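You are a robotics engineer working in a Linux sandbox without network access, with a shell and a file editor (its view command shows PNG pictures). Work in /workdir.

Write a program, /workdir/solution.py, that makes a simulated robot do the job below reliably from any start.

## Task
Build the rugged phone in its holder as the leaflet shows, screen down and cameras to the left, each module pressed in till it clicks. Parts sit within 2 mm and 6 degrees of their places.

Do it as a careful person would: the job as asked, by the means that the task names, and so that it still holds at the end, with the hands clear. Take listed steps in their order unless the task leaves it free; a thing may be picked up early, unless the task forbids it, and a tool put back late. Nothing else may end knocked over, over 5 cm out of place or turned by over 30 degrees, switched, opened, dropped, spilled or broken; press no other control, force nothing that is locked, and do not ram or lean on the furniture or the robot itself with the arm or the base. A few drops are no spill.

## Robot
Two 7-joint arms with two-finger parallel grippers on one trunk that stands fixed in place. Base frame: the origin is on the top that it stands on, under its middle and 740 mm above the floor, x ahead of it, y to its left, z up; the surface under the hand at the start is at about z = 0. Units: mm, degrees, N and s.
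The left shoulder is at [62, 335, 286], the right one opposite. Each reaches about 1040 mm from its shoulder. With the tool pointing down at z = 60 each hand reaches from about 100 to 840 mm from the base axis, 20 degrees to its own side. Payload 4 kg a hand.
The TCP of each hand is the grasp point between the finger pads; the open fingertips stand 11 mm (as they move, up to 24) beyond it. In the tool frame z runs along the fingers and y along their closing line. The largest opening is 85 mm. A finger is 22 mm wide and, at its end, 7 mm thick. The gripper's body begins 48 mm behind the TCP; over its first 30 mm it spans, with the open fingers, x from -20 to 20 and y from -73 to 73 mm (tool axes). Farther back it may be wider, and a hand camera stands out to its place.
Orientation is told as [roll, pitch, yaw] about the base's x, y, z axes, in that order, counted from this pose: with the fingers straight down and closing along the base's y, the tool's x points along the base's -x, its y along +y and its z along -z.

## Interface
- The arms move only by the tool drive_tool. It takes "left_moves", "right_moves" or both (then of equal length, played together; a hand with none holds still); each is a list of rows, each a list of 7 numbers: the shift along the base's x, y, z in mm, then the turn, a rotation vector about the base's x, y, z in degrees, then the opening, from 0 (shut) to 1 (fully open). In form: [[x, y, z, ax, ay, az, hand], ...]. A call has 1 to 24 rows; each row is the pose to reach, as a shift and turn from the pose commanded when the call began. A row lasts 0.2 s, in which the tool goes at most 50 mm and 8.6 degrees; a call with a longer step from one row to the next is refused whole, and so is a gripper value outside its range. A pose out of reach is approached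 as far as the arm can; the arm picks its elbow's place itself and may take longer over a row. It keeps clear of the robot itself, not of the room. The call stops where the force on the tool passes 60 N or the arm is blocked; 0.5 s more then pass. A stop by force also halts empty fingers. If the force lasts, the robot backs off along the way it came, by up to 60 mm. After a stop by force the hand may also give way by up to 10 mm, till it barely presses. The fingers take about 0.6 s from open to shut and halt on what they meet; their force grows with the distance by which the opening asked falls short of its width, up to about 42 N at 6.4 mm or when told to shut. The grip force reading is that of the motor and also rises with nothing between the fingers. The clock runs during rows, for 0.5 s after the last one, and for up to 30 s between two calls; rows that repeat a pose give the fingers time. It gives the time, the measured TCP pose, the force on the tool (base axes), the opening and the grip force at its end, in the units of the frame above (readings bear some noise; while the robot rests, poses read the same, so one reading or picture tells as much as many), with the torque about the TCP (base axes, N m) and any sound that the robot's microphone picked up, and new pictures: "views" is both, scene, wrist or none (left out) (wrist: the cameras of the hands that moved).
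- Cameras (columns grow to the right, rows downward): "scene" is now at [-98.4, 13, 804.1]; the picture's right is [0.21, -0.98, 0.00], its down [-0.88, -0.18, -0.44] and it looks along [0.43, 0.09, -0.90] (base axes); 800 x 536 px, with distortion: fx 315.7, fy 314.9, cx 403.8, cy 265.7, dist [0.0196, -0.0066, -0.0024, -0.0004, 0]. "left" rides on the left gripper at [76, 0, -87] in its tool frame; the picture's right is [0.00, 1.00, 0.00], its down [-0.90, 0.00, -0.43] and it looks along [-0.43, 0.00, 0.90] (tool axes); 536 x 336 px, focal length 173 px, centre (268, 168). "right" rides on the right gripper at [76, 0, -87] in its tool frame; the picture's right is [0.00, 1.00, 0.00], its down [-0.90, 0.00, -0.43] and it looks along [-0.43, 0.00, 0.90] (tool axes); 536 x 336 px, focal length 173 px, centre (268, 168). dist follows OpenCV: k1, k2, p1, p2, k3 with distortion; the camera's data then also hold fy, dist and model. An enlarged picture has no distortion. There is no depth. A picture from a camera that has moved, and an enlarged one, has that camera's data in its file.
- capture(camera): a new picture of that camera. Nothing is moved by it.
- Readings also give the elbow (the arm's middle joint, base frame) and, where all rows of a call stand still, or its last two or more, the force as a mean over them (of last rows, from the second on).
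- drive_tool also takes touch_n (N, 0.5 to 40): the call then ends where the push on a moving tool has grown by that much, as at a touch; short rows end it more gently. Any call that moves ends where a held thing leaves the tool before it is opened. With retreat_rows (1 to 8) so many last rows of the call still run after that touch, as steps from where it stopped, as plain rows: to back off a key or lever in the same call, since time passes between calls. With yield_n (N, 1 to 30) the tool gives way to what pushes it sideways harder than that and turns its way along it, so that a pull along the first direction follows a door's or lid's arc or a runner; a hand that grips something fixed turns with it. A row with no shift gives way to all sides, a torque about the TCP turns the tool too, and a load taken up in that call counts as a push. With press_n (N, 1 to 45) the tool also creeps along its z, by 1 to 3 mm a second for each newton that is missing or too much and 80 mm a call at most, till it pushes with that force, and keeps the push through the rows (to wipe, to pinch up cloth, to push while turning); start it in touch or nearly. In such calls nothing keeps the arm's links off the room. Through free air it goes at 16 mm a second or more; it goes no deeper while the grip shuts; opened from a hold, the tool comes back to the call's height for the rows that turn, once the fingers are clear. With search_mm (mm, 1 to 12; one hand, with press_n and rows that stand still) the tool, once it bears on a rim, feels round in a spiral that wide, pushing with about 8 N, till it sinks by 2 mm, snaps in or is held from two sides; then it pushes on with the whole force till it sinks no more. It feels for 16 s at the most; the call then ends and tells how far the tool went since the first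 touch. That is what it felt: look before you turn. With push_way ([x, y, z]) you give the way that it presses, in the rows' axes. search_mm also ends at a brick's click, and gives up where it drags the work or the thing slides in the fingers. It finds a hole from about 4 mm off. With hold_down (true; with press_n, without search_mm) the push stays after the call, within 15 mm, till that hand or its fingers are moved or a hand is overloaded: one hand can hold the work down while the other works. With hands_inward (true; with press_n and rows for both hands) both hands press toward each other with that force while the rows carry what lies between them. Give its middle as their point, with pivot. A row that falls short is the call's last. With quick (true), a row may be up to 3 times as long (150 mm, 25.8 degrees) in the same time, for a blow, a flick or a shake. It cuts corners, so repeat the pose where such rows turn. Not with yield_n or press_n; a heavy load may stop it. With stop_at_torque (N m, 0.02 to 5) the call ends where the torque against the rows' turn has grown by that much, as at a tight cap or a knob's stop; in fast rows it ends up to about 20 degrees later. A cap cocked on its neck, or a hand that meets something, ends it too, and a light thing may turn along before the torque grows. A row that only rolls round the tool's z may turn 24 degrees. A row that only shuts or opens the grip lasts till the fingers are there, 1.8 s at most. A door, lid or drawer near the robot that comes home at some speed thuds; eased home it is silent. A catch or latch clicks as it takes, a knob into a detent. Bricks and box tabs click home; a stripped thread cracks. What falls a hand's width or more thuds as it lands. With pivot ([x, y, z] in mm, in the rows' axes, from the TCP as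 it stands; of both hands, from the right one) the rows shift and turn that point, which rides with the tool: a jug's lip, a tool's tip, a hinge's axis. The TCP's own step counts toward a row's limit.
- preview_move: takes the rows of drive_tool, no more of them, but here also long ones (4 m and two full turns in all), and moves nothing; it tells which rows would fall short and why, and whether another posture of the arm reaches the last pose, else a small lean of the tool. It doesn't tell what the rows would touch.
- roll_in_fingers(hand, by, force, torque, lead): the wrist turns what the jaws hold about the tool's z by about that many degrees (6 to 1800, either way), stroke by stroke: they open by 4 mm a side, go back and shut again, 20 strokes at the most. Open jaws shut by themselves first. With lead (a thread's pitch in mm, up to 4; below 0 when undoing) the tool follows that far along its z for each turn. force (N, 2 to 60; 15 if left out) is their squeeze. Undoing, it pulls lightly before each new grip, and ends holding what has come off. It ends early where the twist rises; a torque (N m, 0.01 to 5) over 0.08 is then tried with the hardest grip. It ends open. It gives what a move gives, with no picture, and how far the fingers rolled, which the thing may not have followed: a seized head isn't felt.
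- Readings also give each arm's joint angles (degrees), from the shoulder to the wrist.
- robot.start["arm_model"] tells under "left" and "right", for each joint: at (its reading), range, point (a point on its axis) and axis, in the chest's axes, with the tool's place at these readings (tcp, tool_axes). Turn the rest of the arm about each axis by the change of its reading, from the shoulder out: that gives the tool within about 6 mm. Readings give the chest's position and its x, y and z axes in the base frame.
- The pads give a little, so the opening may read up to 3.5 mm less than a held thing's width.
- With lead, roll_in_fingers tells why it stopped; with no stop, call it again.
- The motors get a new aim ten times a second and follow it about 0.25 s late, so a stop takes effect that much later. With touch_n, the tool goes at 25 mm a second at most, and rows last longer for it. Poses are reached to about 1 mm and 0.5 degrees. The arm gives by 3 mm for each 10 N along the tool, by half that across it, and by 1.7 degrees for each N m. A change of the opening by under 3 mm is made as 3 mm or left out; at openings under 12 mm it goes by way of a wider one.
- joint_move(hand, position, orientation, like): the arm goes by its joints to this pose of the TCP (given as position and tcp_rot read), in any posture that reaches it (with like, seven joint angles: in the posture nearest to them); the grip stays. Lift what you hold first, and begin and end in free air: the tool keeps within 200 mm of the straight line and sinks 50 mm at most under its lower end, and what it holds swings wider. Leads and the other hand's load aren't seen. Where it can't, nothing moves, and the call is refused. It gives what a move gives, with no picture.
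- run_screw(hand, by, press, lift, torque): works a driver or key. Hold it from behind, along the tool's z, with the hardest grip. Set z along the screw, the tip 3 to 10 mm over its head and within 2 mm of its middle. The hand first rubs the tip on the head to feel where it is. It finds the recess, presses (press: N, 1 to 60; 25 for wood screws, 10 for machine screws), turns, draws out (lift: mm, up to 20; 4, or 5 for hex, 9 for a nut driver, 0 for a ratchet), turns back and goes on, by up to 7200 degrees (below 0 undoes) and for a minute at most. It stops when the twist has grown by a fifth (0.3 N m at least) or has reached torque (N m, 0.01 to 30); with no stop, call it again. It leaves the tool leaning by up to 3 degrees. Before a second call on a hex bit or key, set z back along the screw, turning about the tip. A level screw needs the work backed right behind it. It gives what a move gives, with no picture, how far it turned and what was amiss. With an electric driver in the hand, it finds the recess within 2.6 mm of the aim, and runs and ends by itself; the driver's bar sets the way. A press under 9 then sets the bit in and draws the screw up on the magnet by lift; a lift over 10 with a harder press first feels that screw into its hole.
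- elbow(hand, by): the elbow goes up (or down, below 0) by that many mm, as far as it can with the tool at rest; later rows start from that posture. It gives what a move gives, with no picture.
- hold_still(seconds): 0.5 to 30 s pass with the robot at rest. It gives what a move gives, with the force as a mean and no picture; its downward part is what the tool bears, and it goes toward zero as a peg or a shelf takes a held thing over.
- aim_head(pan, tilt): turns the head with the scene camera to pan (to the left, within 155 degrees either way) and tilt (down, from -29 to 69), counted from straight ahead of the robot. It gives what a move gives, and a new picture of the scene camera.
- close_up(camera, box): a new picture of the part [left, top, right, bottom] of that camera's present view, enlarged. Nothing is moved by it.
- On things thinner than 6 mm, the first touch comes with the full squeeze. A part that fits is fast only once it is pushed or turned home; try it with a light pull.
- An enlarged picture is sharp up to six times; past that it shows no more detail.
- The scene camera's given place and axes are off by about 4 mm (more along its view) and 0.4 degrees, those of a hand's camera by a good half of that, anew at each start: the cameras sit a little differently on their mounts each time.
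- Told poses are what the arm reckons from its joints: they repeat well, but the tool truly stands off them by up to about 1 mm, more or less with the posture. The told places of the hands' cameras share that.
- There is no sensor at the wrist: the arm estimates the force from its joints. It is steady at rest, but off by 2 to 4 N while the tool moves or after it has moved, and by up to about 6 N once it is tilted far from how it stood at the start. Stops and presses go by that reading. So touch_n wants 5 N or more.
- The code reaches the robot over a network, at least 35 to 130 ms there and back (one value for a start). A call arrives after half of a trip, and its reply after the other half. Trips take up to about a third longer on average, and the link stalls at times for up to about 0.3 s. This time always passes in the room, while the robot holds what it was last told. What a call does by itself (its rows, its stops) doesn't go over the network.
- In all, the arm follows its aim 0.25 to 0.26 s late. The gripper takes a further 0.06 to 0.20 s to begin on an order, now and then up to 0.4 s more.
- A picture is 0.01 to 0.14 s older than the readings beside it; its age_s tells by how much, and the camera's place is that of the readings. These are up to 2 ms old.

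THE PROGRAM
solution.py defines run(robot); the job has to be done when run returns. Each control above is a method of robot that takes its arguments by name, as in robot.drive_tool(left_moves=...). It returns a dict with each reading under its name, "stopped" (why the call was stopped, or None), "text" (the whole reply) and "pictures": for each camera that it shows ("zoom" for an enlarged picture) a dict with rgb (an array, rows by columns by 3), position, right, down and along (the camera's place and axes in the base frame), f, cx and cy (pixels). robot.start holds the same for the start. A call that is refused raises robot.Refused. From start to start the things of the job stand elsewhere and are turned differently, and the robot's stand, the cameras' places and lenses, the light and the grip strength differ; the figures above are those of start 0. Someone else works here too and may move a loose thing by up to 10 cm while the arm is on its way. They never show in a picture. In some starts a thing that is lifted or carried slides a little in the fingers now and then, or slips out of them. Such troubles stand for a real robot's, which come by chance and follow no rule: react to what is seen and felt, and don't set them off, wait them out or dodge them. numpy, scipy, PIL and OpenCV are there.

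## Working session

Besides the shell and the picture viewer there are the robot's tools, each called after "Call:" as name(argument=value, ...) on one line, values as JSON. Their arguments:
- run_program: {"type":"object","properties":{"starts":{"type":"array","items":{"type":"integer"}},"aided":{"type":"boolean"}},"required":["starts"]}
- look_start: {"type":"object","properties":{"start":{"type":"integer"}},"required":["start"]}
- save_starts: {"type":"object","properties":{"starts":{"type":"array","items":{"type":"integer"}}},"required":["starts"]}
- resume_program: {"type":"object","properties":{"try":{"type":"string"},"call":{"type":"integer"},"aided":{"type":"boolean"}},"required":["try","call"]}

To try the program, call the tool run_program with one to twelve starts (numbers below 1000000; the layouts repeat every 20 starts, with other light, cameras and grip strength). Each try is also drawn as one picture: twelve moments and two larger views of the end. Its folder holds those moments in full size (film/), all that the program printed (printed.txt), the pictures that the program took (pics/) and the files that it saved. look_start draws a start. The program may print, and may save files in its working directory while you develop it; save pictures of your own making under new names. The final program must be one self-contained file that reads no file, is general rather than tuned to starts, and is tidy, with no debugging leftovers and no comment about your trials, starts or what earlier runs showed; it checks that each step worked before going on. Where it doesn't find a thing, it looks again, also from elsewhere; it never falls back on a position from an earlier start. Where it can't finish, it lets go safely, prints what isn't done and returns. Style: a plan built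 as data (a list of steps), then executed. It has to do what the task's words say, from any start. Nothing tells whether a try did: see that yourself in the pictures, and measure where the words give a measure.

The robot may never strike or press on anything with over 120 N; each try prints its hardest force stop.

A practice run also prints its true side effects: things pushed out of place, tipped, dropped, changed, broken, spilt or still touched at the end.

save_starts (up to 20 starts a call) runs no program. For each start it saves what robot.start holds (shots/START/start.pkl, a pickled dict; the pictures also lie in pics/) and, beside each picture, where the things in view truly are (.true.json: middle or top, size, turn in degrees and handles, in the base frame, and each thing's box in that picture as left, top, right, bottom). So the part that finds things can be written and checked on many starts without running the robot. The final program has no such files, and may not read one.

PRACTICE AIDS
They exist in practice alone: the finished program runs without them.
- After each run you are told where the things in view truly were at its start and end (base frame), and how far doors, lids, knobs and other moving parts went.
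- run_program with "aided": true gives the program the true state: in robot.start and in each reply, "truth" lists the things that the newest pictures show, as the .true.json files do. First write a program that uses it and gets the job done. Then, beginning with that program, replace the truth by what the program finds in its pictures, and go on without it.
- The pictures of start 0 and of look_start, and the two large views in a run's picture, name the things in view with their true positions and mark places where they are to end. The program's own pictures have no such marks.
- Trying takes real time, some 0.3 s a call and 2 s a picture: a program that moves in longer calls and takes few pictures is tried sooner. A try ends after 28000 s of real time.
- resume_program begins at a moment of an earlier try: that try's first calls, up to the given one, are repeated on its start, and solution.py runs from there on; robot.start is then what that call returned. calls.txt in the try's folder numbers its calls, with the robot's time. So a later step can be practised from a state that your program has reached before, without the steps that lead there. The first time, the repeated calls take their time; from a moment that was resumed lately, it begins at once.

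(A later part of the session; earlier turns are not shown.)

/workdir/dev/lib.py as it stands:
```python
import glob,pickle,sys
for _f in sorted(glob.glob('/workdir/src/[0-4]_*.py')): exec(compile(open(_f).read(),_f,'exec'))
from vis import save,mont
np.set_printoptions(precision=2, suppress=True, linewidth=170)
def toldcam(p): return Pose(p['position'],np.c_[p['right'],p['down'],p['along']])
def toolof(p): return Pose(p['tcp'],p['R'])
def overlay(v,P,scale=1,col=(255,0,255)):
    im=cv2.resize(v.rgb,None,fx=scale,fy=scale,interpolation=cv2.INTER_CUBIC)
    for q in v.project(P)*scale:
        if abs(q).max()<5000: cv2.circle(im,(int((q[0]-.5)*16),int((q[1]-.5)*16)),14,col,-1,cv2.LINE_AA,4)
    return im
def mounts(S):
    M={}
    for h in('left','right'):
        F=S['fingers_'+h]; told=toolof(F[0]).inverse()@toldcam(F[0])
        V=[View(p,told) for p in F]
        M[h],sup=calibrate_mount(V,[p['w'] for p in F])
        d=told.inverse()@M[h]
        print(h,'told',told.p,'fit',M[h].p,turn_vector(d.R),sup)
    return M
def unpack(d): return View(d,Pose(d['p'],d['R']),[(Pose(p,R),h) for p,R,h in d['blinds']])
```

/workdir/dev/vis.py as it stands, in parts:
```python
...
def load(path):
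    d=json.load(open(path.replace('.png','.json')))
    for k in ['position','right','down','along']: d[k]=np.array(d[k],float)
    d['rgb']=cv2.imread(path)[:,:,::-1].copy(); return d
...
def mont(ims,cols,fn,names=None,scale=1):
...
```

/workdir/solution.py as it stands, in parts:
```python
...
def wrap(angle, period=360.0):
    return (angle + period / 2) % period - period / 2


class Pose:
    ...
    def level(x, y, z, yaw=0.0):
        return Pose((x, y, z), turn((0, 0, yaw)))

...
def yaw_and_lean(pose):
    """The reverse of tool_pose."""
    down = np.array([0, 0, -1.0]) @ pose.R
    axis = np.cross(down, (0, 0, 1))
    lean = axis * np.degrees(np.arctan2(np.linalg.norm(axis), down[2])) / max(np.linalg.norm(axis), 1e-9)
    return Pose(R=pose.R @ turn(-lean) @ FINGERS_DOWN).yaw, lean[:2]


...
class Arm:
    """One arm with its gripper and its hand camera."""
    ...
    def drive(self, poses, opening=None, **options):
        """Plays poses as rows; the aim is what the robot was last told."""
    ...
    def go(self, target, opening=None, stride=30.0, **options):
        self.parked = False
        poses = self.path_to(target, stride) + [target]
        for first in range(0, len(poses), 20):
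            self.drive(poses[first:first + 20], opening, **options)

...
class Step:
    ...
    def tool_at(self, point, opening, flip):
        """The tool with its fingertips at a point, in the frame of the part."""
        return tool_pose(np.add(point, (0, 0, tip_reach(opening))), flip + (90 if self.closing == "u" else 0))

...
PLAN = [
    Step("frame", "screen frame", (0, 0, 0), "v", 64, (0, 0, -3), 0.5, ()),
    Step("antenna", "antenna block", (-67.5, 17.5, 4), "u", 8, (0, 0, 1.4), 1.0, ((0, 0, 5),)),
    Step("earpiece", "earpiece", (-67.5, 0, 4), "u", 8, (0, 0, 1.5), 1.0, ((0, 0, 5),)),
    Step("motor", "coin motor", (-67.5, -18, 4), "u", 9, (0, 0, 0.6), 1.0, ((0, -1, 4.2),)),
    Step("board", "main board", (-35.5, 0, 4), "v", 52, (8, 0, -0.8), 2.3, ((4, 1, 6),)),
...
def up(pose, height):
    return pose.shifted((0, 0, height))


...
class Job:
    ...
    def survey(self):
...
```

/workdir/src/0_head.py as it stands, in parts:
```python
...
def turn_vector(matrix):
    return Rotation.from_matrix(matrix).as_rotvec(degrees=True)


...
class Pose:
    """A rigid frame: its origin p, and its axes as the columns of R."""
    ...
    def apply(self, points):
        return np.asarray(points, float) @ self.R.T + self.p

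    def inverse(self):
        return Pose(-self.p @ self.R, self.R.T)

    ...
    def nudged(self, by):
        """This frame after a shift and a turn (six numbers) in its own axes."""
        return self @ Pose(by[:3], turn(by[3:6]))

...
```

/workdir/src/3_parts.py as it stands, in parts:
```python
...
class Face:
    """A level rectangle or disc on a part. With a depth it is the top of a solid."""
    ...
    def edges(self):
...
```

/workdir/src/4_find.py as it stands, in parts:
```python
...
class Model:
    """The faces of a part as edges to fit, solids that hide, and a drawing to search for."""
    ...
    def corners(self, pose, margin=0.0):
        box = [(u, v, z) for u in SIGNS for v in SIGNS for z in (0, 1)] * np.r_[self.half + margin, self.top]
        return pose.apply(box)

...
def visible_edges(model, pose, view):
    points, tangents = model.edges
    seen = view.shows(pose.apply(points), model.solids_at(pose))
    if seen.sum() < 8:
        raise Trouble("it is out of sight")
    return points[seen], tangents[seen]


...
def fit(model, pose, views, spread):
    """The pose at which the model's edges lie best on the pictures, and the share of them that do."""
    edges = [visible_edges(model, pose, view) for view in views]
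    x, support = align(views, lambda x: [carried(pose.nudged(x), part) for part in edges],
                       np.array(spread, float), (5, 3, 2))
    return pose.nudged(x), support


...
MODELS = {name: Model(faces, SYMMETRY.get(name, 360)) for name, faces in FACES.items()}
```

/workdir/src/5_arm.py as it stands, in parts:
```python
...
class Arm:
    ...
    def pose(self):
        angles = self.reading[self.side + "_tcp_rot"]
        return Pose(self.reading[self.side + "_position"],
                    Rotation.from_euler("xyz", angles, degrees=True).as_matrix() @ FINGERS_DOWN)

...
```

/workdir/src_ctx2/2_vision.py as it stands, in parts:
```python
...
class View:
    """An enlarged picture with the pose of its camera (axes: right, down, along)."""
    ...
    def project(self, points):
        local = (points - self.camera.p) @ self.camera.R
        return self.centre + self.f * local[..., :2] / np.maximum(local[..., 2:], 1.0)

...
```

```bash
cd /workdir; cut -c1-200 runs/009_start15/log.txt
```

```text
survey 63 {'holder': (373, 33, 89), 'frame': (257, 83, -93), 'cover': (474, 9, -104), 'grip': (391, -304, 64), 'motor': (360, 270, 0), 'link': (418, 207, -96), 'shield': (480, 209, 84), 'earpiece': (4
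71/81 frame first r (256.3 84.6 13.07 y-93.9 t0.1) s=0.99 0.71  
72/82 frame second r (256.3 84.6 13.16 y-93.9 t0.1) s=0.99   
75/84 frame gripped r   w64.0 g18 F[-0.1 -0.4  1.6]  [ 64  42  -1 104   1  34  21]
79/90 frame phone r (373.6 30.3 18.68 y-90.0 t0.3) s=0.87   
79/90 frame in hand r (297.6 35.2 38.40 y-91.7 t1.0) s=0.98 [-0.00 -0.13 0.24 | -1.0 0.3 -0.1]  
84/95 frame down r  [-0.18 -0.07 -2.32 | -0.1 0.2 0.1] w64.0 g19 F[-1.3 -2.6  3.9]  [ 48  42  -2 101   4  36  37]
88/97 frame seated r (373.6 30.3 20.63 y-90.1 t1.6) s=1.00 [0.03 -0.06 1.96 | 1.2 0.5 -0.0]  
98/105 antenna first l (483.7 261.4 13.78 y-101.3 t0.2) s=1.00 0.83  
100/106 antenna second l (483.6 261.5 13.34 y-101.3 t0.4) s=0.97   
103/108 antenna gripped l   w8.2 g32 F[-1.2 -0.1 -1. ]  [  8  38  -1 110   1  32   2]
108/113 antenna phone l (373.9 30.5 21.19 y-90.0 t2.3) s=0.97   
108/114 antenna in hand l (390.9 98.5 41.00 y-90.3 t0.5) s=1.00 [-0.07 -0.24 0.06 | -0.8 0.0 -0.4]  
112/118 antenna down l  [-0.17 -0.14 0.22 | 0.2 -0.1 -0.1] w8.2 g32 F[-1.  -2.3  0.1]  [ 41  34   6 116  -3  28 -34]
115/120 antenna seated l (392.2 97.5 27.08 y-89.5 t1.5) s=0.89 [0.44 0.96 0.88 | -0.8 -0.0 0.5]  
118/122 antenna press l  [-0.05 0.21 1.17 | 0.2 0.3 0.1] 3.80 w0.0 g30 F[-1.9 -0.8  4.8]  
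118/123 antenna press l  [0.14 0.41 1.38 | 0.2 0.3 0.1] 8.80 w0.0 g30 F[-3.4  0.   9.8]  
119/124 antenna press l  [-0.41 0.02 2.76 | 0.2 0.2 0.1] 16.20 w0.0 g30 F[-5.3  0.9 17.2] snap 
126/130 earpiece first l (425.7 317.9 13.51 y-101.5 t0.4) s=1.00 0.90  
127/131 earpiece second l (425.8 317.8 13.46 y-101.5 t1.3) s=0.89   
131/134 earpiece gripped l   w8.2 g32 F[-1.5 -1.   0.6]  [  3  34   2 121  -2  25  11]
136/140 earpiece phone l (373.3 30.2 19.99 y-90.0 t0.0) s=0.98   
136/140 earpiece in hand l (374.2 99.1 43.13 y-90.0 t2.8) s=0.96 [-0.30 -0.30 -0.15 | 0.5 -0.7 -0.1]  
140/144 earpiece down l  [-0.02 -0.12 -0.52 | 0.0 0.2 0.1] w8.2 g33 F[ 0.3 -2.1  0.2]  [ 42  34   7 116  -7  31 -30]
143/146 earpiece seated l (373.1 97.7 24.88 y-89.9 t0.3) s=0.99 [0.08 -0.25 0.89 | 0.4 0.1 0.1]  
146/149 earpiece press l  [0.60 0.44 -0.97 | 0.1 -0.1 -0.0] 8.70 w0.0 g30 F[-1.8  1.4  9.2]  
147/150 earpiece press l  [0.60 0.44 -0.77 | 0.0 0.1 -0.0] 15.50 w0.0 g29 F[-2.2  1.  16. ]  
148/151 earpiece press l  [0.71 0.44 -0.67 | -0.1 0.1 -0.0] 20.30 w0.0 g30 F[-3.   1.6 20.8]  
149/152 earpiece press l  [0.21 0.44 0.63 | 0.0 0.0 -0.0] 25.70 w0.0 g29 F[-4.4  2.5 26.2] snap 
154/157 motor first l (359.9 270.3 13.58 y-90.0 t0.1) s=1.00 0.97  
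156/158 motor second l (359.7 270.4 13.25 y-90.0 t0.8) s=1.00   
159/161 motor gripped l   w9.0 g28 F[-0.9  0.1  0.6]  [ 11  30   0 132   0  17 -11]
164/167 motor phone l (373.4 30.2 20.42 y-90.1 t0.3) s=0.97   
164/167 motor in hand l (354.6 98.1 41.76 y-90.0 t0.5) s=0.98 [-0.34 -0.41 -0.09 | -0.4 -0.0 0.0]  
167/170 motor down l  [-0.19 -0.05 -0.41 | 0.2 -0.0 -0.1] w9.0 g28 F[-1.  -1.   0.8]  [ 41  33   3 120  -2  27 -36]
170/172 motor seated l (355.7 97.9 25.44 y-90.1 t0.7) s=1.00 [-0.14 0.20 0.88 | -0.9 -0.1 0.0]  
173/175 motor press l  [0.10 0.16 0.69 | 0.0 -0.0 0.0] 6.40 w0.0 g30 F[-2.3 -0.8  5.8] snap 
186/186 board first r (400.1 -192.1 12.85 y-116.8 t0.2) s=0.93 0.74  
187/187 board second r (400.0 -192.1 12.46 y-116.7 t0.4) s=0.81   
191/190 board gripped r   w51.9 g19 F[ 0.  -1.2 -0.5]  [ 20  35  -1 122   1  23  41]
197/198 board phone r (373.1 30.2 19.96 y-90.3 t0.1) s=0.93   
197/199 board in hand r (374.4 66.1 43.66 y-90.0 t1.1) s=0.76 [-0.19 0.09 0.67 | 0.7 -0.6 0.1]  
202/204 board down r  [0.65 0.45 -1.41 | -0.1 -0.1 0.0] w51.9 g19 F[-0.5 -0.9  1.6]  [46 44 -6 95  5 42 35]
204/206 board seated r (373.3 65.8 25.00 y-90.9 t0.1) s=0.81 [-0.11 0.00 0.99 | -0.0 0.0 -0.6]  
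207/209 board press r  [1.29 1.03 -0.85 | -0.0 0.3 0.2] 5.60 w0.0 g30 F[-2.1 -0.3  6.6]  
208/210 board press r  [1.39 1.03 -0.75 | -0.0 0.3 0.2] 11.40 w0.0 g30 F[-3.3 -1.9 12.4]  
209/212 board press r  [1.09 1.03 -0.05 | -0.0 0.3 0.1] 16.50 w0.0 g30 F[-4.3 -3.8 17.5] snap 
HEARD pop
221/223 speaker first l (352.7 166.5 14.03 y-92.5 t1.1) s=1.00 0.89  
222/224 speaker second l (352.2 166.7 12.64 y-92.5 t0.5) s=0.85   
226/227 speaker gripped l   w20.7 g19 F[-1.2 -1.8  0.2]  [ 29  32   0 127   0  20 -26]
230/232 speaker phone l (373.3 30.1 20.73 y-90.2 t0.1) s=0.77   
230/233 speaker in hand l (359.9 -27.8 42.46 y-90.5 t0.1) s=0.93 [-0.20 -0.11 0.32 | 0.0 -0.0 -0.3]  
235/237 speaker down l  [-0.01 0.18 -0.31 | 0.2 -0.0 0.3] w20.7 g19 F[-0.5 -0.9  0.2]  [ 52  40   3 101  -2  38 -47]
237/240 speaker seated l (360.7 -28.3 25.96 y-90.2 t0.7) s=0.89 [-0.04 0.66 1.12 | 0.5 0.6 0.0]  
240/242 speaker press l  [0.58 0.60 -0.12 | 0.0 0.2 0.2] 6.90 w0.0 g30 F[-1.6  1.3  7.4]  
241/244 speaker press l  [0.68 0.70 0.08 | -0.1 0.3 0.2] 11.70 w0.0 g30 F[-1.9  1.1 12.2]  
242/245 speaker press l  [0.78 0.90 0.28 | -0.1 0.4 0.2] 17.80 w0.0 g30 F[-3.   2.5 18.3]  
243/246 speaker press l  [0.78 1.10 0.38 | -0.1 0.4 0.2] 21.90 w0.0 g30 F[-3.9  3.7 22.4]  
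244/248 speaker press l  [0.48 0.50 1.18 | -0.1 0.3 0.2] 27.20 w0.0 g30 F[-5.5  5.9 27.7] snap 
251/254 charge first l (486.7 313.4 11.50 y-90.3 t0.1) s=0.94 0.68  
252/256 charge second l (486.7 313.3 11.60 y-90.3 t0.3) s=0.94   
256/259 charge gripped l   w20.7 g19 F[-1.3 -2.1  1.2]  [  2  39   0 110   0  31  -1]
262/268 charge phone l (373.5 29.6 20.24 y-89.9 t0.1) s=0.81   
262/268 charge in hand l (386.3 -27.6 42.86 y-90.3 t0.5) s=0.89 [-0.51 -0.26 0.06 | -0.2 0.5 0.0]  
266/273 charge down l  [0.15 0.83 -0.09 | 0.0 0.1 -0.1] w20.7 g19 F[-2.1 -2.  -1.6]  [ 50  42   3  98  -3  40 -45]
269/275 charge seated l (386.3 -29.1 25.10 y-88.4 t1.3) s=0.54 [0.20 -0.26 0.83 | 0.9 1.0 1.5]  
272/278 charge press l  [0.68 0.41 -1.00 | -0.1 0.2 -0.0] 7.40 w0.0 g30 F[-1.1 -0.1  8.1]  
273/280 charge press l  [0.78 0.41 -0.80 | -0.1 0.2 -0.0] 13.30 w0.0 g29 F[-2.2  1.4 14. ]  
274/281 charge press l  [0.78 0.41 -0.70 | -0.1 0.2 -0.0] 19.20 w0.0 g30 F[-3.6  2.8 19.9]  
275/282 charge press l  [0.88 0.41 -0.60 | -0.1 0.2 0.1] 23.10 w0.0 g30 F[-4.5  4.  23.8]  
276/284 charge press l  [0.88 0.41 -0.50 | -0.1 0.2 0.1] 28.90 w0.0 g30 F[-5.6  5.4 29.6]  
277/285 charge press l  [0.88 0.51 -0.50 | -0.1 0.2 0.1] 34.90 w0.0 g30 F[-6.9  7.  35.6]  
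278/286 charge press l  [0.88 0.61 -0.40 | -0.2 0.2 0.1] 40.70 w0.0 g30 F[-8.3  8.5 41.4]  
```

```bash
cd /workdir/dev; cat >> lib.py <<'E'
def unpack2(d): return View(dict(d,rgb=cv2.imdecode(d['png'],1)),Pose(d['p'],d['R']),[(Pose(p,R),h) for p,R,h in d['blinds']])
def records(run,name='views.pkl'):
    path=glob.glob(f'/workdir/runs/{run}*/{name}')[0]; out=[]
    with open(path,'rb') as f:
        while True:
            try: out.append(pickle.load(f))
            except EOFError: return out
def crop(v,im,P,scale,m=14):
    q=v.project(P)*scale; lo=np.clip(q.min(0)-m*scale,0,None).astype(int); hi=(q.max(0)+m*scale).astype(int)
    return im[lo[1]:hi[1],lo[0]:hi[0]]
E
cat > show.py <<'E'
from lib import *
run=sys.argv[1]; ims=[];names=[]
R=records(run); S=int(sys.argv[2])
for spec in sys.argv[3:]:
    part,tag,*opt=spec.split(':')
    for r in R:
        if part in(r['part'],'*') and r['tag'].startswith(tag):
            m=Model([Face(*f) for f in r['faces']]) if r['tag']=='phone' else MODELS[r['part']]; pose=Pose(r['p'],r['R'])
            for v in map(unpack2,r['views'][-1:] if 'l' in opt else r['views']):
                try: P=pose.apply(visible_edges(m,pose,v)[0])
                except Trouble: P=pose.apply(m.edges[0])
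                im=overlay(v,P if 'n' not in opt else P[:0],2)
                if 'f' not in opt: im=crop(v,im,m.corners(pose),2,22)
                k=S/max(im.shape[:2]); ims.append(cv2.resize(im,None,fx=k,fy=k,interpolation=cv2.INTER_AREA if k<1 else cv2.INTER_CUBIC)); names.append(f"{r['part']} {r['tag']} {r['support']:.2f}")
mont(ims,min(len(ims),max(1,1500//S)),'../pics/a.png',names)
E
python show.py 009 480 charge:second charge:in charge:seated board:in board:seated; grep -n "" ../runs/009_start15/calls.txt | sed -n 125,150p | tr '\n' ' '
```

```text
125:125 173.3 s drive_tool 126:126 174.4 s drive_tool 127:127 175.8 s drive_tool 128:128 180.0 s joint_move 129:129 184.5 s joint_move 130:130 185.8 s drive_tool 131:131 185.8 s close_up 132:132 187.1 s drive_tool 133:133 187.1 s close_up 134:134 188.1 s drive_tool 135:135 189.3 s drive_tool 136:136 190.8 s drive_tool 137:137 192.2 s drive_tool 138:138 195.3 s drive_tool 139:139 195.3 s close_up 140:140 197.2 s drive_tool 141:141 197.2 s close_up 142:142 197.3 s close_up 143:143 198.3 s drive_tool 144:144 199.2 s drive_tool 145:145 200.2 s drive_tool 146:146 201.5 s drive_tool 147:147 202.9 s drive_tool 148:148 204.2 s drive_tool 149:149 204.2 s close_up 150:150 205.2 s drive_tool 
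```

View /workdir/pics/a.png

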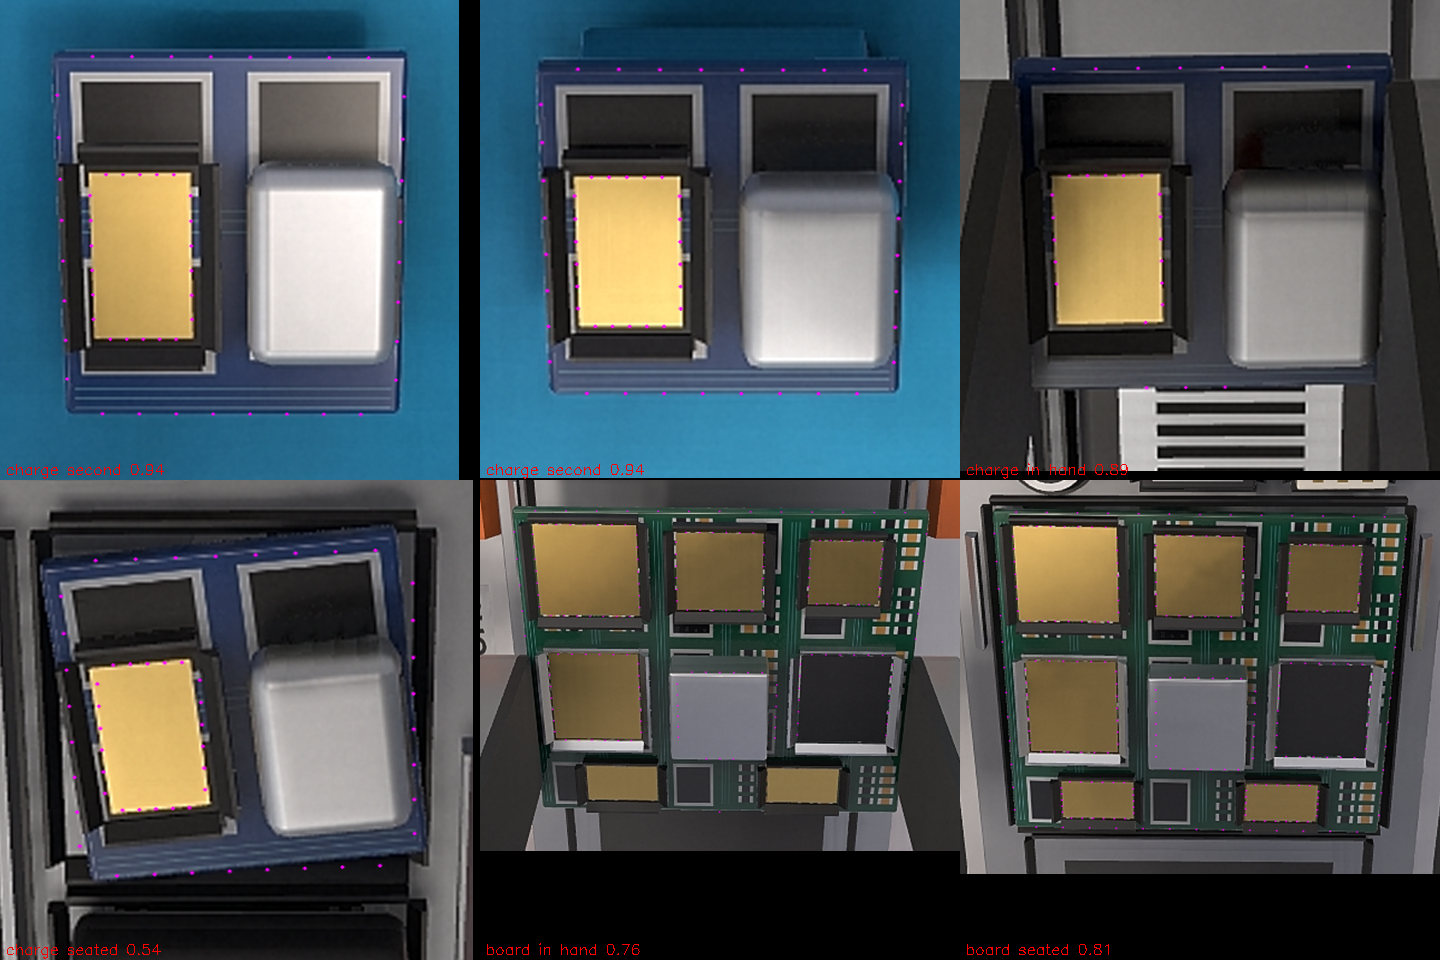

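```bash
cd /workdir/dev; ls ../runs/009_start15/pics | tail -4; cat ../runs/009_start15/pics/060_zoom.json; cat > t2.py <<'E'
from lib import *
import json,hashlib
run=sys.argv[1]
R=records(run)
P={}
for f in sorted(glob.glob(f'../runs/{run}*/pics/*_zoom.png')):
    im=cv2.imread(f)[:,:,::-1]; P[hashlib.md5(np.ascontiguousarray(im).tobytes()).hexdigest()]=json.load(open(f.replace('.png','.json')))
seen=set();ref={}
for r in R:
    for v in map(unpack2,r['views']):
        h=hashlib.md5(np.ascontiguousarray(v.rgb).tobytes()).hexdigest()
        if h in seen or h not in P: continue
        seen.add(h); j=P[h]; told=Pose(j['position'],Rotation.from_matrix(np.c_[j['right'],j['down'],j['along']]).as_matrix())
        d=v.camera.inverse()@told
        ref.setdefault(r['side'],d)
        e=told.p-(v.camera@ref[r['side']]).p
        print(r['part'],r['tag'],r['side'],e,turn_vector(d.R@ref[r['side']].R.T),j.get('age_s'))
E
python t2.py 009
```

```text
229_zoom.json
229_zoom.png
236_zoom.json
236_zoom.png
frame first right [0. 0. 0.] [0. 0. 0.] 0.042
frame second right [-0.34  0.21 -0.07] [-0.02  0.08  0.01] 0.016
frame phone right [-0.03  0.03 -0.13] [-0.02  0.01  0.02] 0.022
frame phone right [-0.03  0.13 -0.33] [-0.07  0.01  0.01] 0.044
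frame in hand right [ 0.07 -0.07 -0.23] [-0.05  0.01  0.01] 0.043
frame seated right [-0.25  0.21 -0.03] [-0.07  0.07 -0.01] 0.049
antenna first left [ 0. -0.  0.] [0. 0. 0.] 0.03
antenna second left [-0.29 -0.19  0.07] [0.01 0.02 0.05] 0.045
antenna phone left [-0.07 -0.16 -0.06] [-0.01  0.03  0.05] 0.026
antenna phone left [0.18 0.14 0.18] [0.03 0.05 0.05] 0.038
antenna in hand left [0.18 0.04 0.38] [0.06 0.05 0.06] 0.037
antenna seated left [0.15 0.1  0.12] [-0.02 -0.02 -0.05] 0.049
earpiece first left [-0.29 -0.07 -0.09] [-0.01  0.01  0.  ] 0.046
earpiece second left [-0.45  0.2   0.33] [0.08 0.03 0.02] 0.037
earpiece phone left [-0.22  0.07  0.02] [-0.02  0.04 -0.06] 0.037
earpiece phone left [-0.28 -0.35  0.24] [0.01 0.01 0.02] 0.049
earpiece in hand left [-0.38 -0.35  0.34] [0.03 0.01 0.03] 0.035
earpiece seated left [-0.14 -0.02  0.24] [-0.01 -0.   -0.03] 0.023
motor first left [ 0.02 -0.09  0.17] [-0.    0.01  0.03] 0.023
motor second left [-0.18  0.01 -0.03] [-0.02  0.01  0.02] 0.031
motor phone left [-0.08 -0.09  0.27] [-0.01 -0.03  0.01] 0.026
motor phone left [-0.04 -0.19  0.3 ] [ 0.06 -0.01  0.03] 0.047
motor in hand left [-0.14 -0.29  0.3 ] [ 0.08 -0.01  0.03] 0.024
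motor seated left [-0.36 -0.08  0.19] [0.03 0.03 0.03] 0.04
board first right [ 0.19  0.18 -0.1 ] [-0.04  0.02 -0.04] 0.03
board second right [ 0.14 -0.12  0.1 ] [-0.05  0.06 -0.02] 0.041
board phone right [ 0.03 -0.18  0.1 ] [-0.04  0.01 -0.04] 0.04
board phone right [-0.17  0.12 -0.2 ] [-0.02  0.   -0.04] 0.033
board in hand right [-0.17  0.12 -0.3 ] [-0.02 -0.   -0.04] 0.033
board seated right [-0.04  0.41  0.16] [-0.07  0.02 -0.03] 0.031
speaker first left [-0.22 -0.01  0.27] [ 0.03 -0.02  0.01] 0.039
speaker second left [-0.04 -0.1   0.24] [-0.01  0.02 -0.02] 0.026
speaker phone left [-0.22  0.02  0.24] [ 0.05  0.05 -0.04] 0.031
speaker phone left [ 0.17 -0.01  0.34] [0.02 0.02 0.01] 0.052
speaker in hand left [ 0.07 -0.01  0.34] [0.02 0.02 0.01] 0.025
speaker seated left [-0.13 -0.17  0.24] [0.04 0.03 0.03] 0.047
charge first left [0.02 0.11 0.27] [ 0.04  0.07 -0.03] 0.05
charge second left [-0.18  0.11  0.07] [ 0.02  0.07 -0.01] 0.038
charge phone left [-0.08 -0.03  0.17] [-0.01  0.06 -0.02] 0.027
charge phone left [-0.28 -0.03  0.37] [ 0.02  0.08 -0.02] 0.021
charge in hand left [-0.28 -0.03  0.37] [ 0.02  0.08 -0.03] 0.048
charge seated left [ 0.07 -0.05  0.08] [ 0.03  0.05 -0.04] 0.025cat: ../runs/009_start15/pics/060_zoom.json: No such file or directory
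```

```bash
cd /workdir/dev; cat ../runs/009_start15/pics/229_zoom.json; echo; python - <<'E'
import pickle
S=pickle.load(open('../runs/006_start15/survey.pkl','rb'))
k=list(S)[0]; print(list(S)[:8]); p=S['fingers_left'][0]; print({a:(b if a!='rgb' else 0) for a,b in p.items()})
E
grep -n "def zoom" -A14 ../runs/006_start15/solution.py | cut -c1-220
```

```text
{"position": [461.1, -28.7, 153.8], "right": [-0.0077, -1.0, 0.001], "down": [-0.9027, 0.0073, 0.4302], "along": [-0.4302, 0.0024, -0.9027], "f": 1035.0, "cx": 283.0, "cy": 19.3, "age_s": 0.048}
['fingers_right', 'fingers_left', 'motor', 'ear', 'antenna', 'charge', 'speaker', 'shield']
{'position': array([254.4, 450.5, 187.3]), 'right': array([-1.e-04,  1.e+00,  1.e-04]), 'down': array([9.025e-01, 1.000e-04, 4.308e-01]), 'along': array([ 4.308e-01,  1.000e-04, -9.025e-01]), 'f': 453.5, 'cx': 268.0, 'cy': 61.2, 'age_s': 0.046, 'rgb': 0, 'tcp': array([329.7, 449.9,  99.6]), 'R': array([[-1.,  0.,  0.],
       [ 0.,  1.,  0.],
       [ 0.,  0., -1.]]), 'w': 85.0, 'P': array([329.7, 449.9,  91.6]), 'hand': 'left'}
41:def zoom(robot, cam, pic, P, size):
42-    c = proj(pic, P); d = (np.asarray(P,float)-pic['position'])@pic['along']
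43-    w = max(536/6, size*pic['f']/d); h = w*336/536
44-    l = np.clip(c[0]-w/2, 0, 536-w); t = np.clip(c[1]-h/2, 0, 336-h)
45-    return robot.close_up(camera=cam, box=[float(l), float(t), float(l+w), float(t+h)])['pictures']['zoom']
46-def campic(arm):
47-    p=arm.p; R=arm.R
48-    return dict(position=p+R@[76,0,-87], right=R@[0,1,0], down=R@[-0.9032,0,-0.4293], along=R@[-0.4293,0,0.9032], f=172.6,cx=268,cy=168)
49-def shot(arm,P,size):
50-    z=dict(zoom(arm.robot,arm.name,campic(arm),P,size)); z.update(tcp=arm.p,R=arm.R,w=arm.w,P=np.array(P,float),hand=arm.name); return z
51-T={'motor': [359.9,270.3,-99.0], 'ear': [425.5,317.7,-101.4], 'antenna': [483.4,261.2,-101.2], 'charge': [487.2,313.0,-89.9], 'speaker': [352.1,166.6,-92.8], 'shield': [479.7,209.3,-96.2], 'card': [355.9,218.4,-88.7],
52-U={'board': [400.1,-192.2,-116.8],'cell': [325.8,-153.3,-118.4], 'coil': [287.0,-218.8,-115.4], 'ribbon': [345.1,-280.6,-119.4], 'window': [270.9,-280.2,-113.4], 'grip': [391.0,-304.8,-116.6]}
53-def run(robot):
54-    L=Arm(robot,'left'); R=Arm(robot,'right')
55-    out={}
```

```bash
cd /workdir/dev; cat > t3.py <<'E'
from lib import *
import json,hashlib
run=sys.argv[1]
R=records(run)
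P={}
for f in sorted(glob.glob(f'../runs/{run}*/pics/*_zoom.png')):
    im=cv2.imread(f)[:,:,::-1]; P[hashlib.md5(np.ascontiguousarray(im).tobytes()).hexdigest()]=json.load(open(f.replace('.png','.json')))
def told(v):
    j=P[hashlib.md5(np.ascontiguousarray(v.rgb).tobytes()).hexdigest()]
    return Pose(j['position'],Rotation.from_matrix(np.c_[j['right'],j['down'],j['along']]).as_matrix())
D={}
for r in R:
    for v in map(unpack2,r['views']):
        d=told(v).inverse()@v.camera; D.setdefault(r['side'],[]).append(np.r_[d.p,turn_vector(d.R)])
D={k:np.mean(v,0) for k,v in D.items()}; print(D)
for r in R:
    if r['tag'] in('second','phone'):
        m=Model([Face(*f) for f in r['faces']]); V=list(map(unpack2,r['views']))
        for v in V: v.camera=told(v).nudged(D[r['side']])
        p,s=fit(m,Pose(r['p'],r['R']),V,(1,1,2,1.5,1.5,1.5)); p,s=fit(m,p,V,(1,1,2,1.5,1.5,1.5))
        print(r['part'],r['tag'],r['side'],r['p'],round(r['support'],2),'->',p.p,round(p.tilt,1),round(s,2))
E
python t3.py 009
```

```text
{'right': array([-1.18, -1.43,  0.87,  0.39, -0.13, -0.15]), 'left': array([ 1.71,  1.14, -2.82, -0.09,  0.05,  0.07])}
frame second right [256.25  84.58  13.16] 0.99 -> [256.2   84.62  13.15] 0.1 0.99
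frame phone right [373.63  30.28  18.68] 0.87 -> [374.52  30.71  16.83] 2.0 0.99
antenna second left [483.61 261.46  13.34] 0.97 -> [483.89 261.41  13.89] 1.0 0.89
antenna phone left [373.88  30.46  21.19] 0.97 -> [373.81  30.31  20.84] 2.1 0.97
earpiece second left [425.76 317.82  13.46] 0.89 -> [425.67 317.82  13.69] 1.6 1.0
earpiece phone left [373.32  30.24  19.99] 0.98 -> [373.22  30.25  20.16] 0.1 0.99
motor second left [359.75 270.35  13.25] 1.0 -> [359.93 270.37  13.59] 0.4 0.98
motor phone left [373.45  30.23  20.42] 0.97 -> [373.43  30.19  20.27] 0.1 0.99
board second right [ 400.02 -192.12   12.46] 0.81 -> [ 400.31 -192.1    12.95] 0.3 0.85
board phone right [373.11  30.18  19.96] 0.93 -> [373.18  29.9   20.65] 1.0 0.9
speaker second left [352.22 166.65  12.64] 0.85 -> [352.08 166.8   12.49] 0.7 0.89
speaker phone left [373.3   30.08  20.73] 0.77 -> [373.28  30.23  20.59] 0.1 0.78
charge second left [486.71 313.34  11.6 ] 0.94 -> [487.03 313.36  12.13] 0.7 0.88
charge phone left [373.5   29.56  20.24] 0.81 -> [373.49  29.4   20.45] 0.2 0.82
```

```bash
cd /workdir; cat src/[0-7]_*.py > solution.py; cat >> solution.py <<'E'
import pickle
np.set_printoptions(precision=2, suppress=True, linewidth=200)
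def run(robot):
    s=pickle.load(open('/workdir/shots/15/start.pkl','rb'))
    r=robot.hold_still(seconds=0.5)
    class R: 
        start=dict(s)
        def __getattr__(self,k): return getattr(robot,k)
    a=Arm(R(),'right'); a.reading=r; a.aim=a.pose; a.opening_aim=57
    def show(t): print(t,a.reading['time_s'],a.pose.p,a.reading['right_wrist_force'],a.reading.get('heard'))
    st=PLAN[4]; seat=Pose.level(373.1,30.1,20,-90)@Pose(st.seat)
    flip=0 if abs(wrap(yaw_and_lean(a.pose)[0]+90))<90 else 180
    def hold(n):
        for k in range(n):
            a.reading=robot.hold_still(seconds=0.5); show('  hold')
    touch=seat@st.tool_at((4,1,6),0,flip); print(touch.p)
    a.go(up(touch,12),0); show('12'); hold(3)
    a.go(up(touch,3)); show('3'); hold(3)
    for d in (3,6,9):
        a.drive([up(touch,-d)]*2); show(d)
    hold(3)
    for d in (12,15):
        a.drive([up(touch,-d)]*2); show(d)
    for d in (9,4,0,-3,-12):
        a.drive([up(touch,-d)]*2); show(d)
    hold(3)
E
```

```text
(no output)
```

Call:
resume_program(try="009_start15", call=149)

```text
start 15: the program ran to its end; ended at 230 s after 25 calls; force stops 0; side effects: none; picture: runs/010_start15/film.png
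truly, at the start (base frame, mm): screen frame middle [256.0, 85.0, 16.0], turned -94.0 degrees; vibration coin motor middle [360.0, 270.0, 15.0], turned -99.0 degrees; earpiece middle [425.0, 318.0, 16.0], turned -101.0 degrees; antenna block middle [483.0, 261.0, 16.0], turned -101.0 degrees; main board middle [400.0, -192.0, 16.0], turned -117.0 degrees; charge board middle [487.0, 313.0, 16.0], turned -90.0 degrees; loudspeaker middle [352.0, 167.0, 16.0], turned -93.0 degrees; copper shield middle [480.0, 209.0, 15.0], turned -96.0 degrees; card module middle [356.0, 218.0, 15.0], turned -89.0 degrees; large camera middle [422.0, 266.0, 17.0], turned -95.0 degrees; medium camera middle [364.0, 322.0, 16.0], turned -102.0 degrees; phone cell middle [326.0, -153.0, 17.0], turned -118.0 degrees; charging coil middle [287.0, -219.0, 14.0], turned -115.0 degrees; red power link middle [417.0, 208.0, 17.0], turned -95.0 degrees; orange bridge ribbon middle [345.0, -281.0, 17.0], turned -119.0 degrees; green back cover middle [473.0, 10.0, 7.0], turned -103.0 degrees
truly, at the end (base frame, mm): screen frame middle [373.0, 30.0, 23.0], turned -90.0 degrees; vibration coin motor middle [355.0, 98.0, 26.0], turned -99.0 degrees; earpiece middle [373.0, 98.0, 27.0], turned -90.0 degrees; antenna block middle [391.0, 98.0, 27.0], turned -89.0 degrees; main board middle [373.0, 66.0, 27.0], turned -91.0 degrees; charge board middle [487.0, 313.0, 16.0], turned -90.0 degrees; loudspeaker middle [352.0, 167.0, 16.0], turned -93.0 degrees; copper shield middle [480.0, 209.0, 15.0], turned -96.0 degrees; card module middle [356.0, 218.0, 15.0], turned -89.0 degrees; large camera middle [422.0, 266.0, 17.0], turned -95.0 degrees; medium camera middle [364.0, 322.0, 16.0],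 turned -102.0 degrees; small camera middle [476.0, 158.0, 16.0], turned -94.0 degrees; phone cell middle [326.0, -153.0, 17.0], turned -118.0 degrees; charging coil middle [287.0, -219.0, 14.0], turned -115.0 degrees; red power link middle [417.0, 208.0, 17.0], turned -95.0 degrees; orange bridge ribbon middle [345.0, -281.0, 17.0], turned -119.0 degrees
[374.1   61.6   54.04]
12 206.7 [373.7  61.3  66.5] [0.1, 1.0, 1.3] None
  hold 207.8 [373.7  61.3  66.5] [0.2, 1.0, 1.4] None
  hold 208.8 [373.7  61.3  66.5] [0.0, 1.1, 1.3] None
  hold 209.8 [373.7  61.3  66.5] [0.1, 1.2, 1.4] None
3 210.8 [373.5  61.1  57.1] [1.3, -0.4, 1.7] None
  hold 211.8 [373.6  61.2  57.3] [1.1, -0.4, 1.5] None
  hold 212.9 [373.5  61.2  57.2] [1.3, -0.4, 1.6] None
  hold 213.9 [373.5  61.2  57.3] [1.2, -0.4, 1.7] None
3 214.8 [374.   61.9  54.9] [0.7, -2.3, 7.9] None
6 215.8 [374.1  61.9  54.8] [-0.1, -3.0, 11.9] None
9 216.7 [374.2  61.9  54.6] [-1.3, -4.6, 17.3] None
  hold 217.8 [374.2  61.9  54.6] [-1.4, -4.6, 17.4] None
  hold 218.8 [374.2  61.9  54.6] [-1.4, -4.6, 17.3] None
  hold 219.8 [374.2  61.9  54.6] [-1.4, -4.6, 17.4] None
12 220.8 [374.   61.6  53.7] [-3.5, -6.4, 21.9] snap
15 221.7 [374.   61.6  53.7] [-4.5, -8.6, 27.2] None
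9 222.6 [374.   61.6  53.8] [-2.0, -5.4, 15.9] None
4 223.6 [374.1  61.6  53.8] [-0.2, -2.7, 6.3] None
0 224.5 [373.9  61.5  54.9] [0.9, -1.6, -0.1] None
-3 225.5 [374.2  61.4  57.6] [1.1, -1.3, 0.5] None
-12 226.4 [373.9  61.6  66.6] [-1.5, -1.0, -0.2] None
  hold 227.4 [373.9  61.6  66.3] [-1.6, -1.0, -0.1] None
  hold 228.5 [373.9  61.6  66.4] [-1.5, -1.0, -0.3] None
  hold 229.5 [373.9  61.6  66.4] [-1.6, -1.0, -0.2] None
```

```bash
cd /workdir/dev; python show.py 009 740 frame:phone:f speaker:phone:fl board:phone:fl
```

```text
(no output)
```

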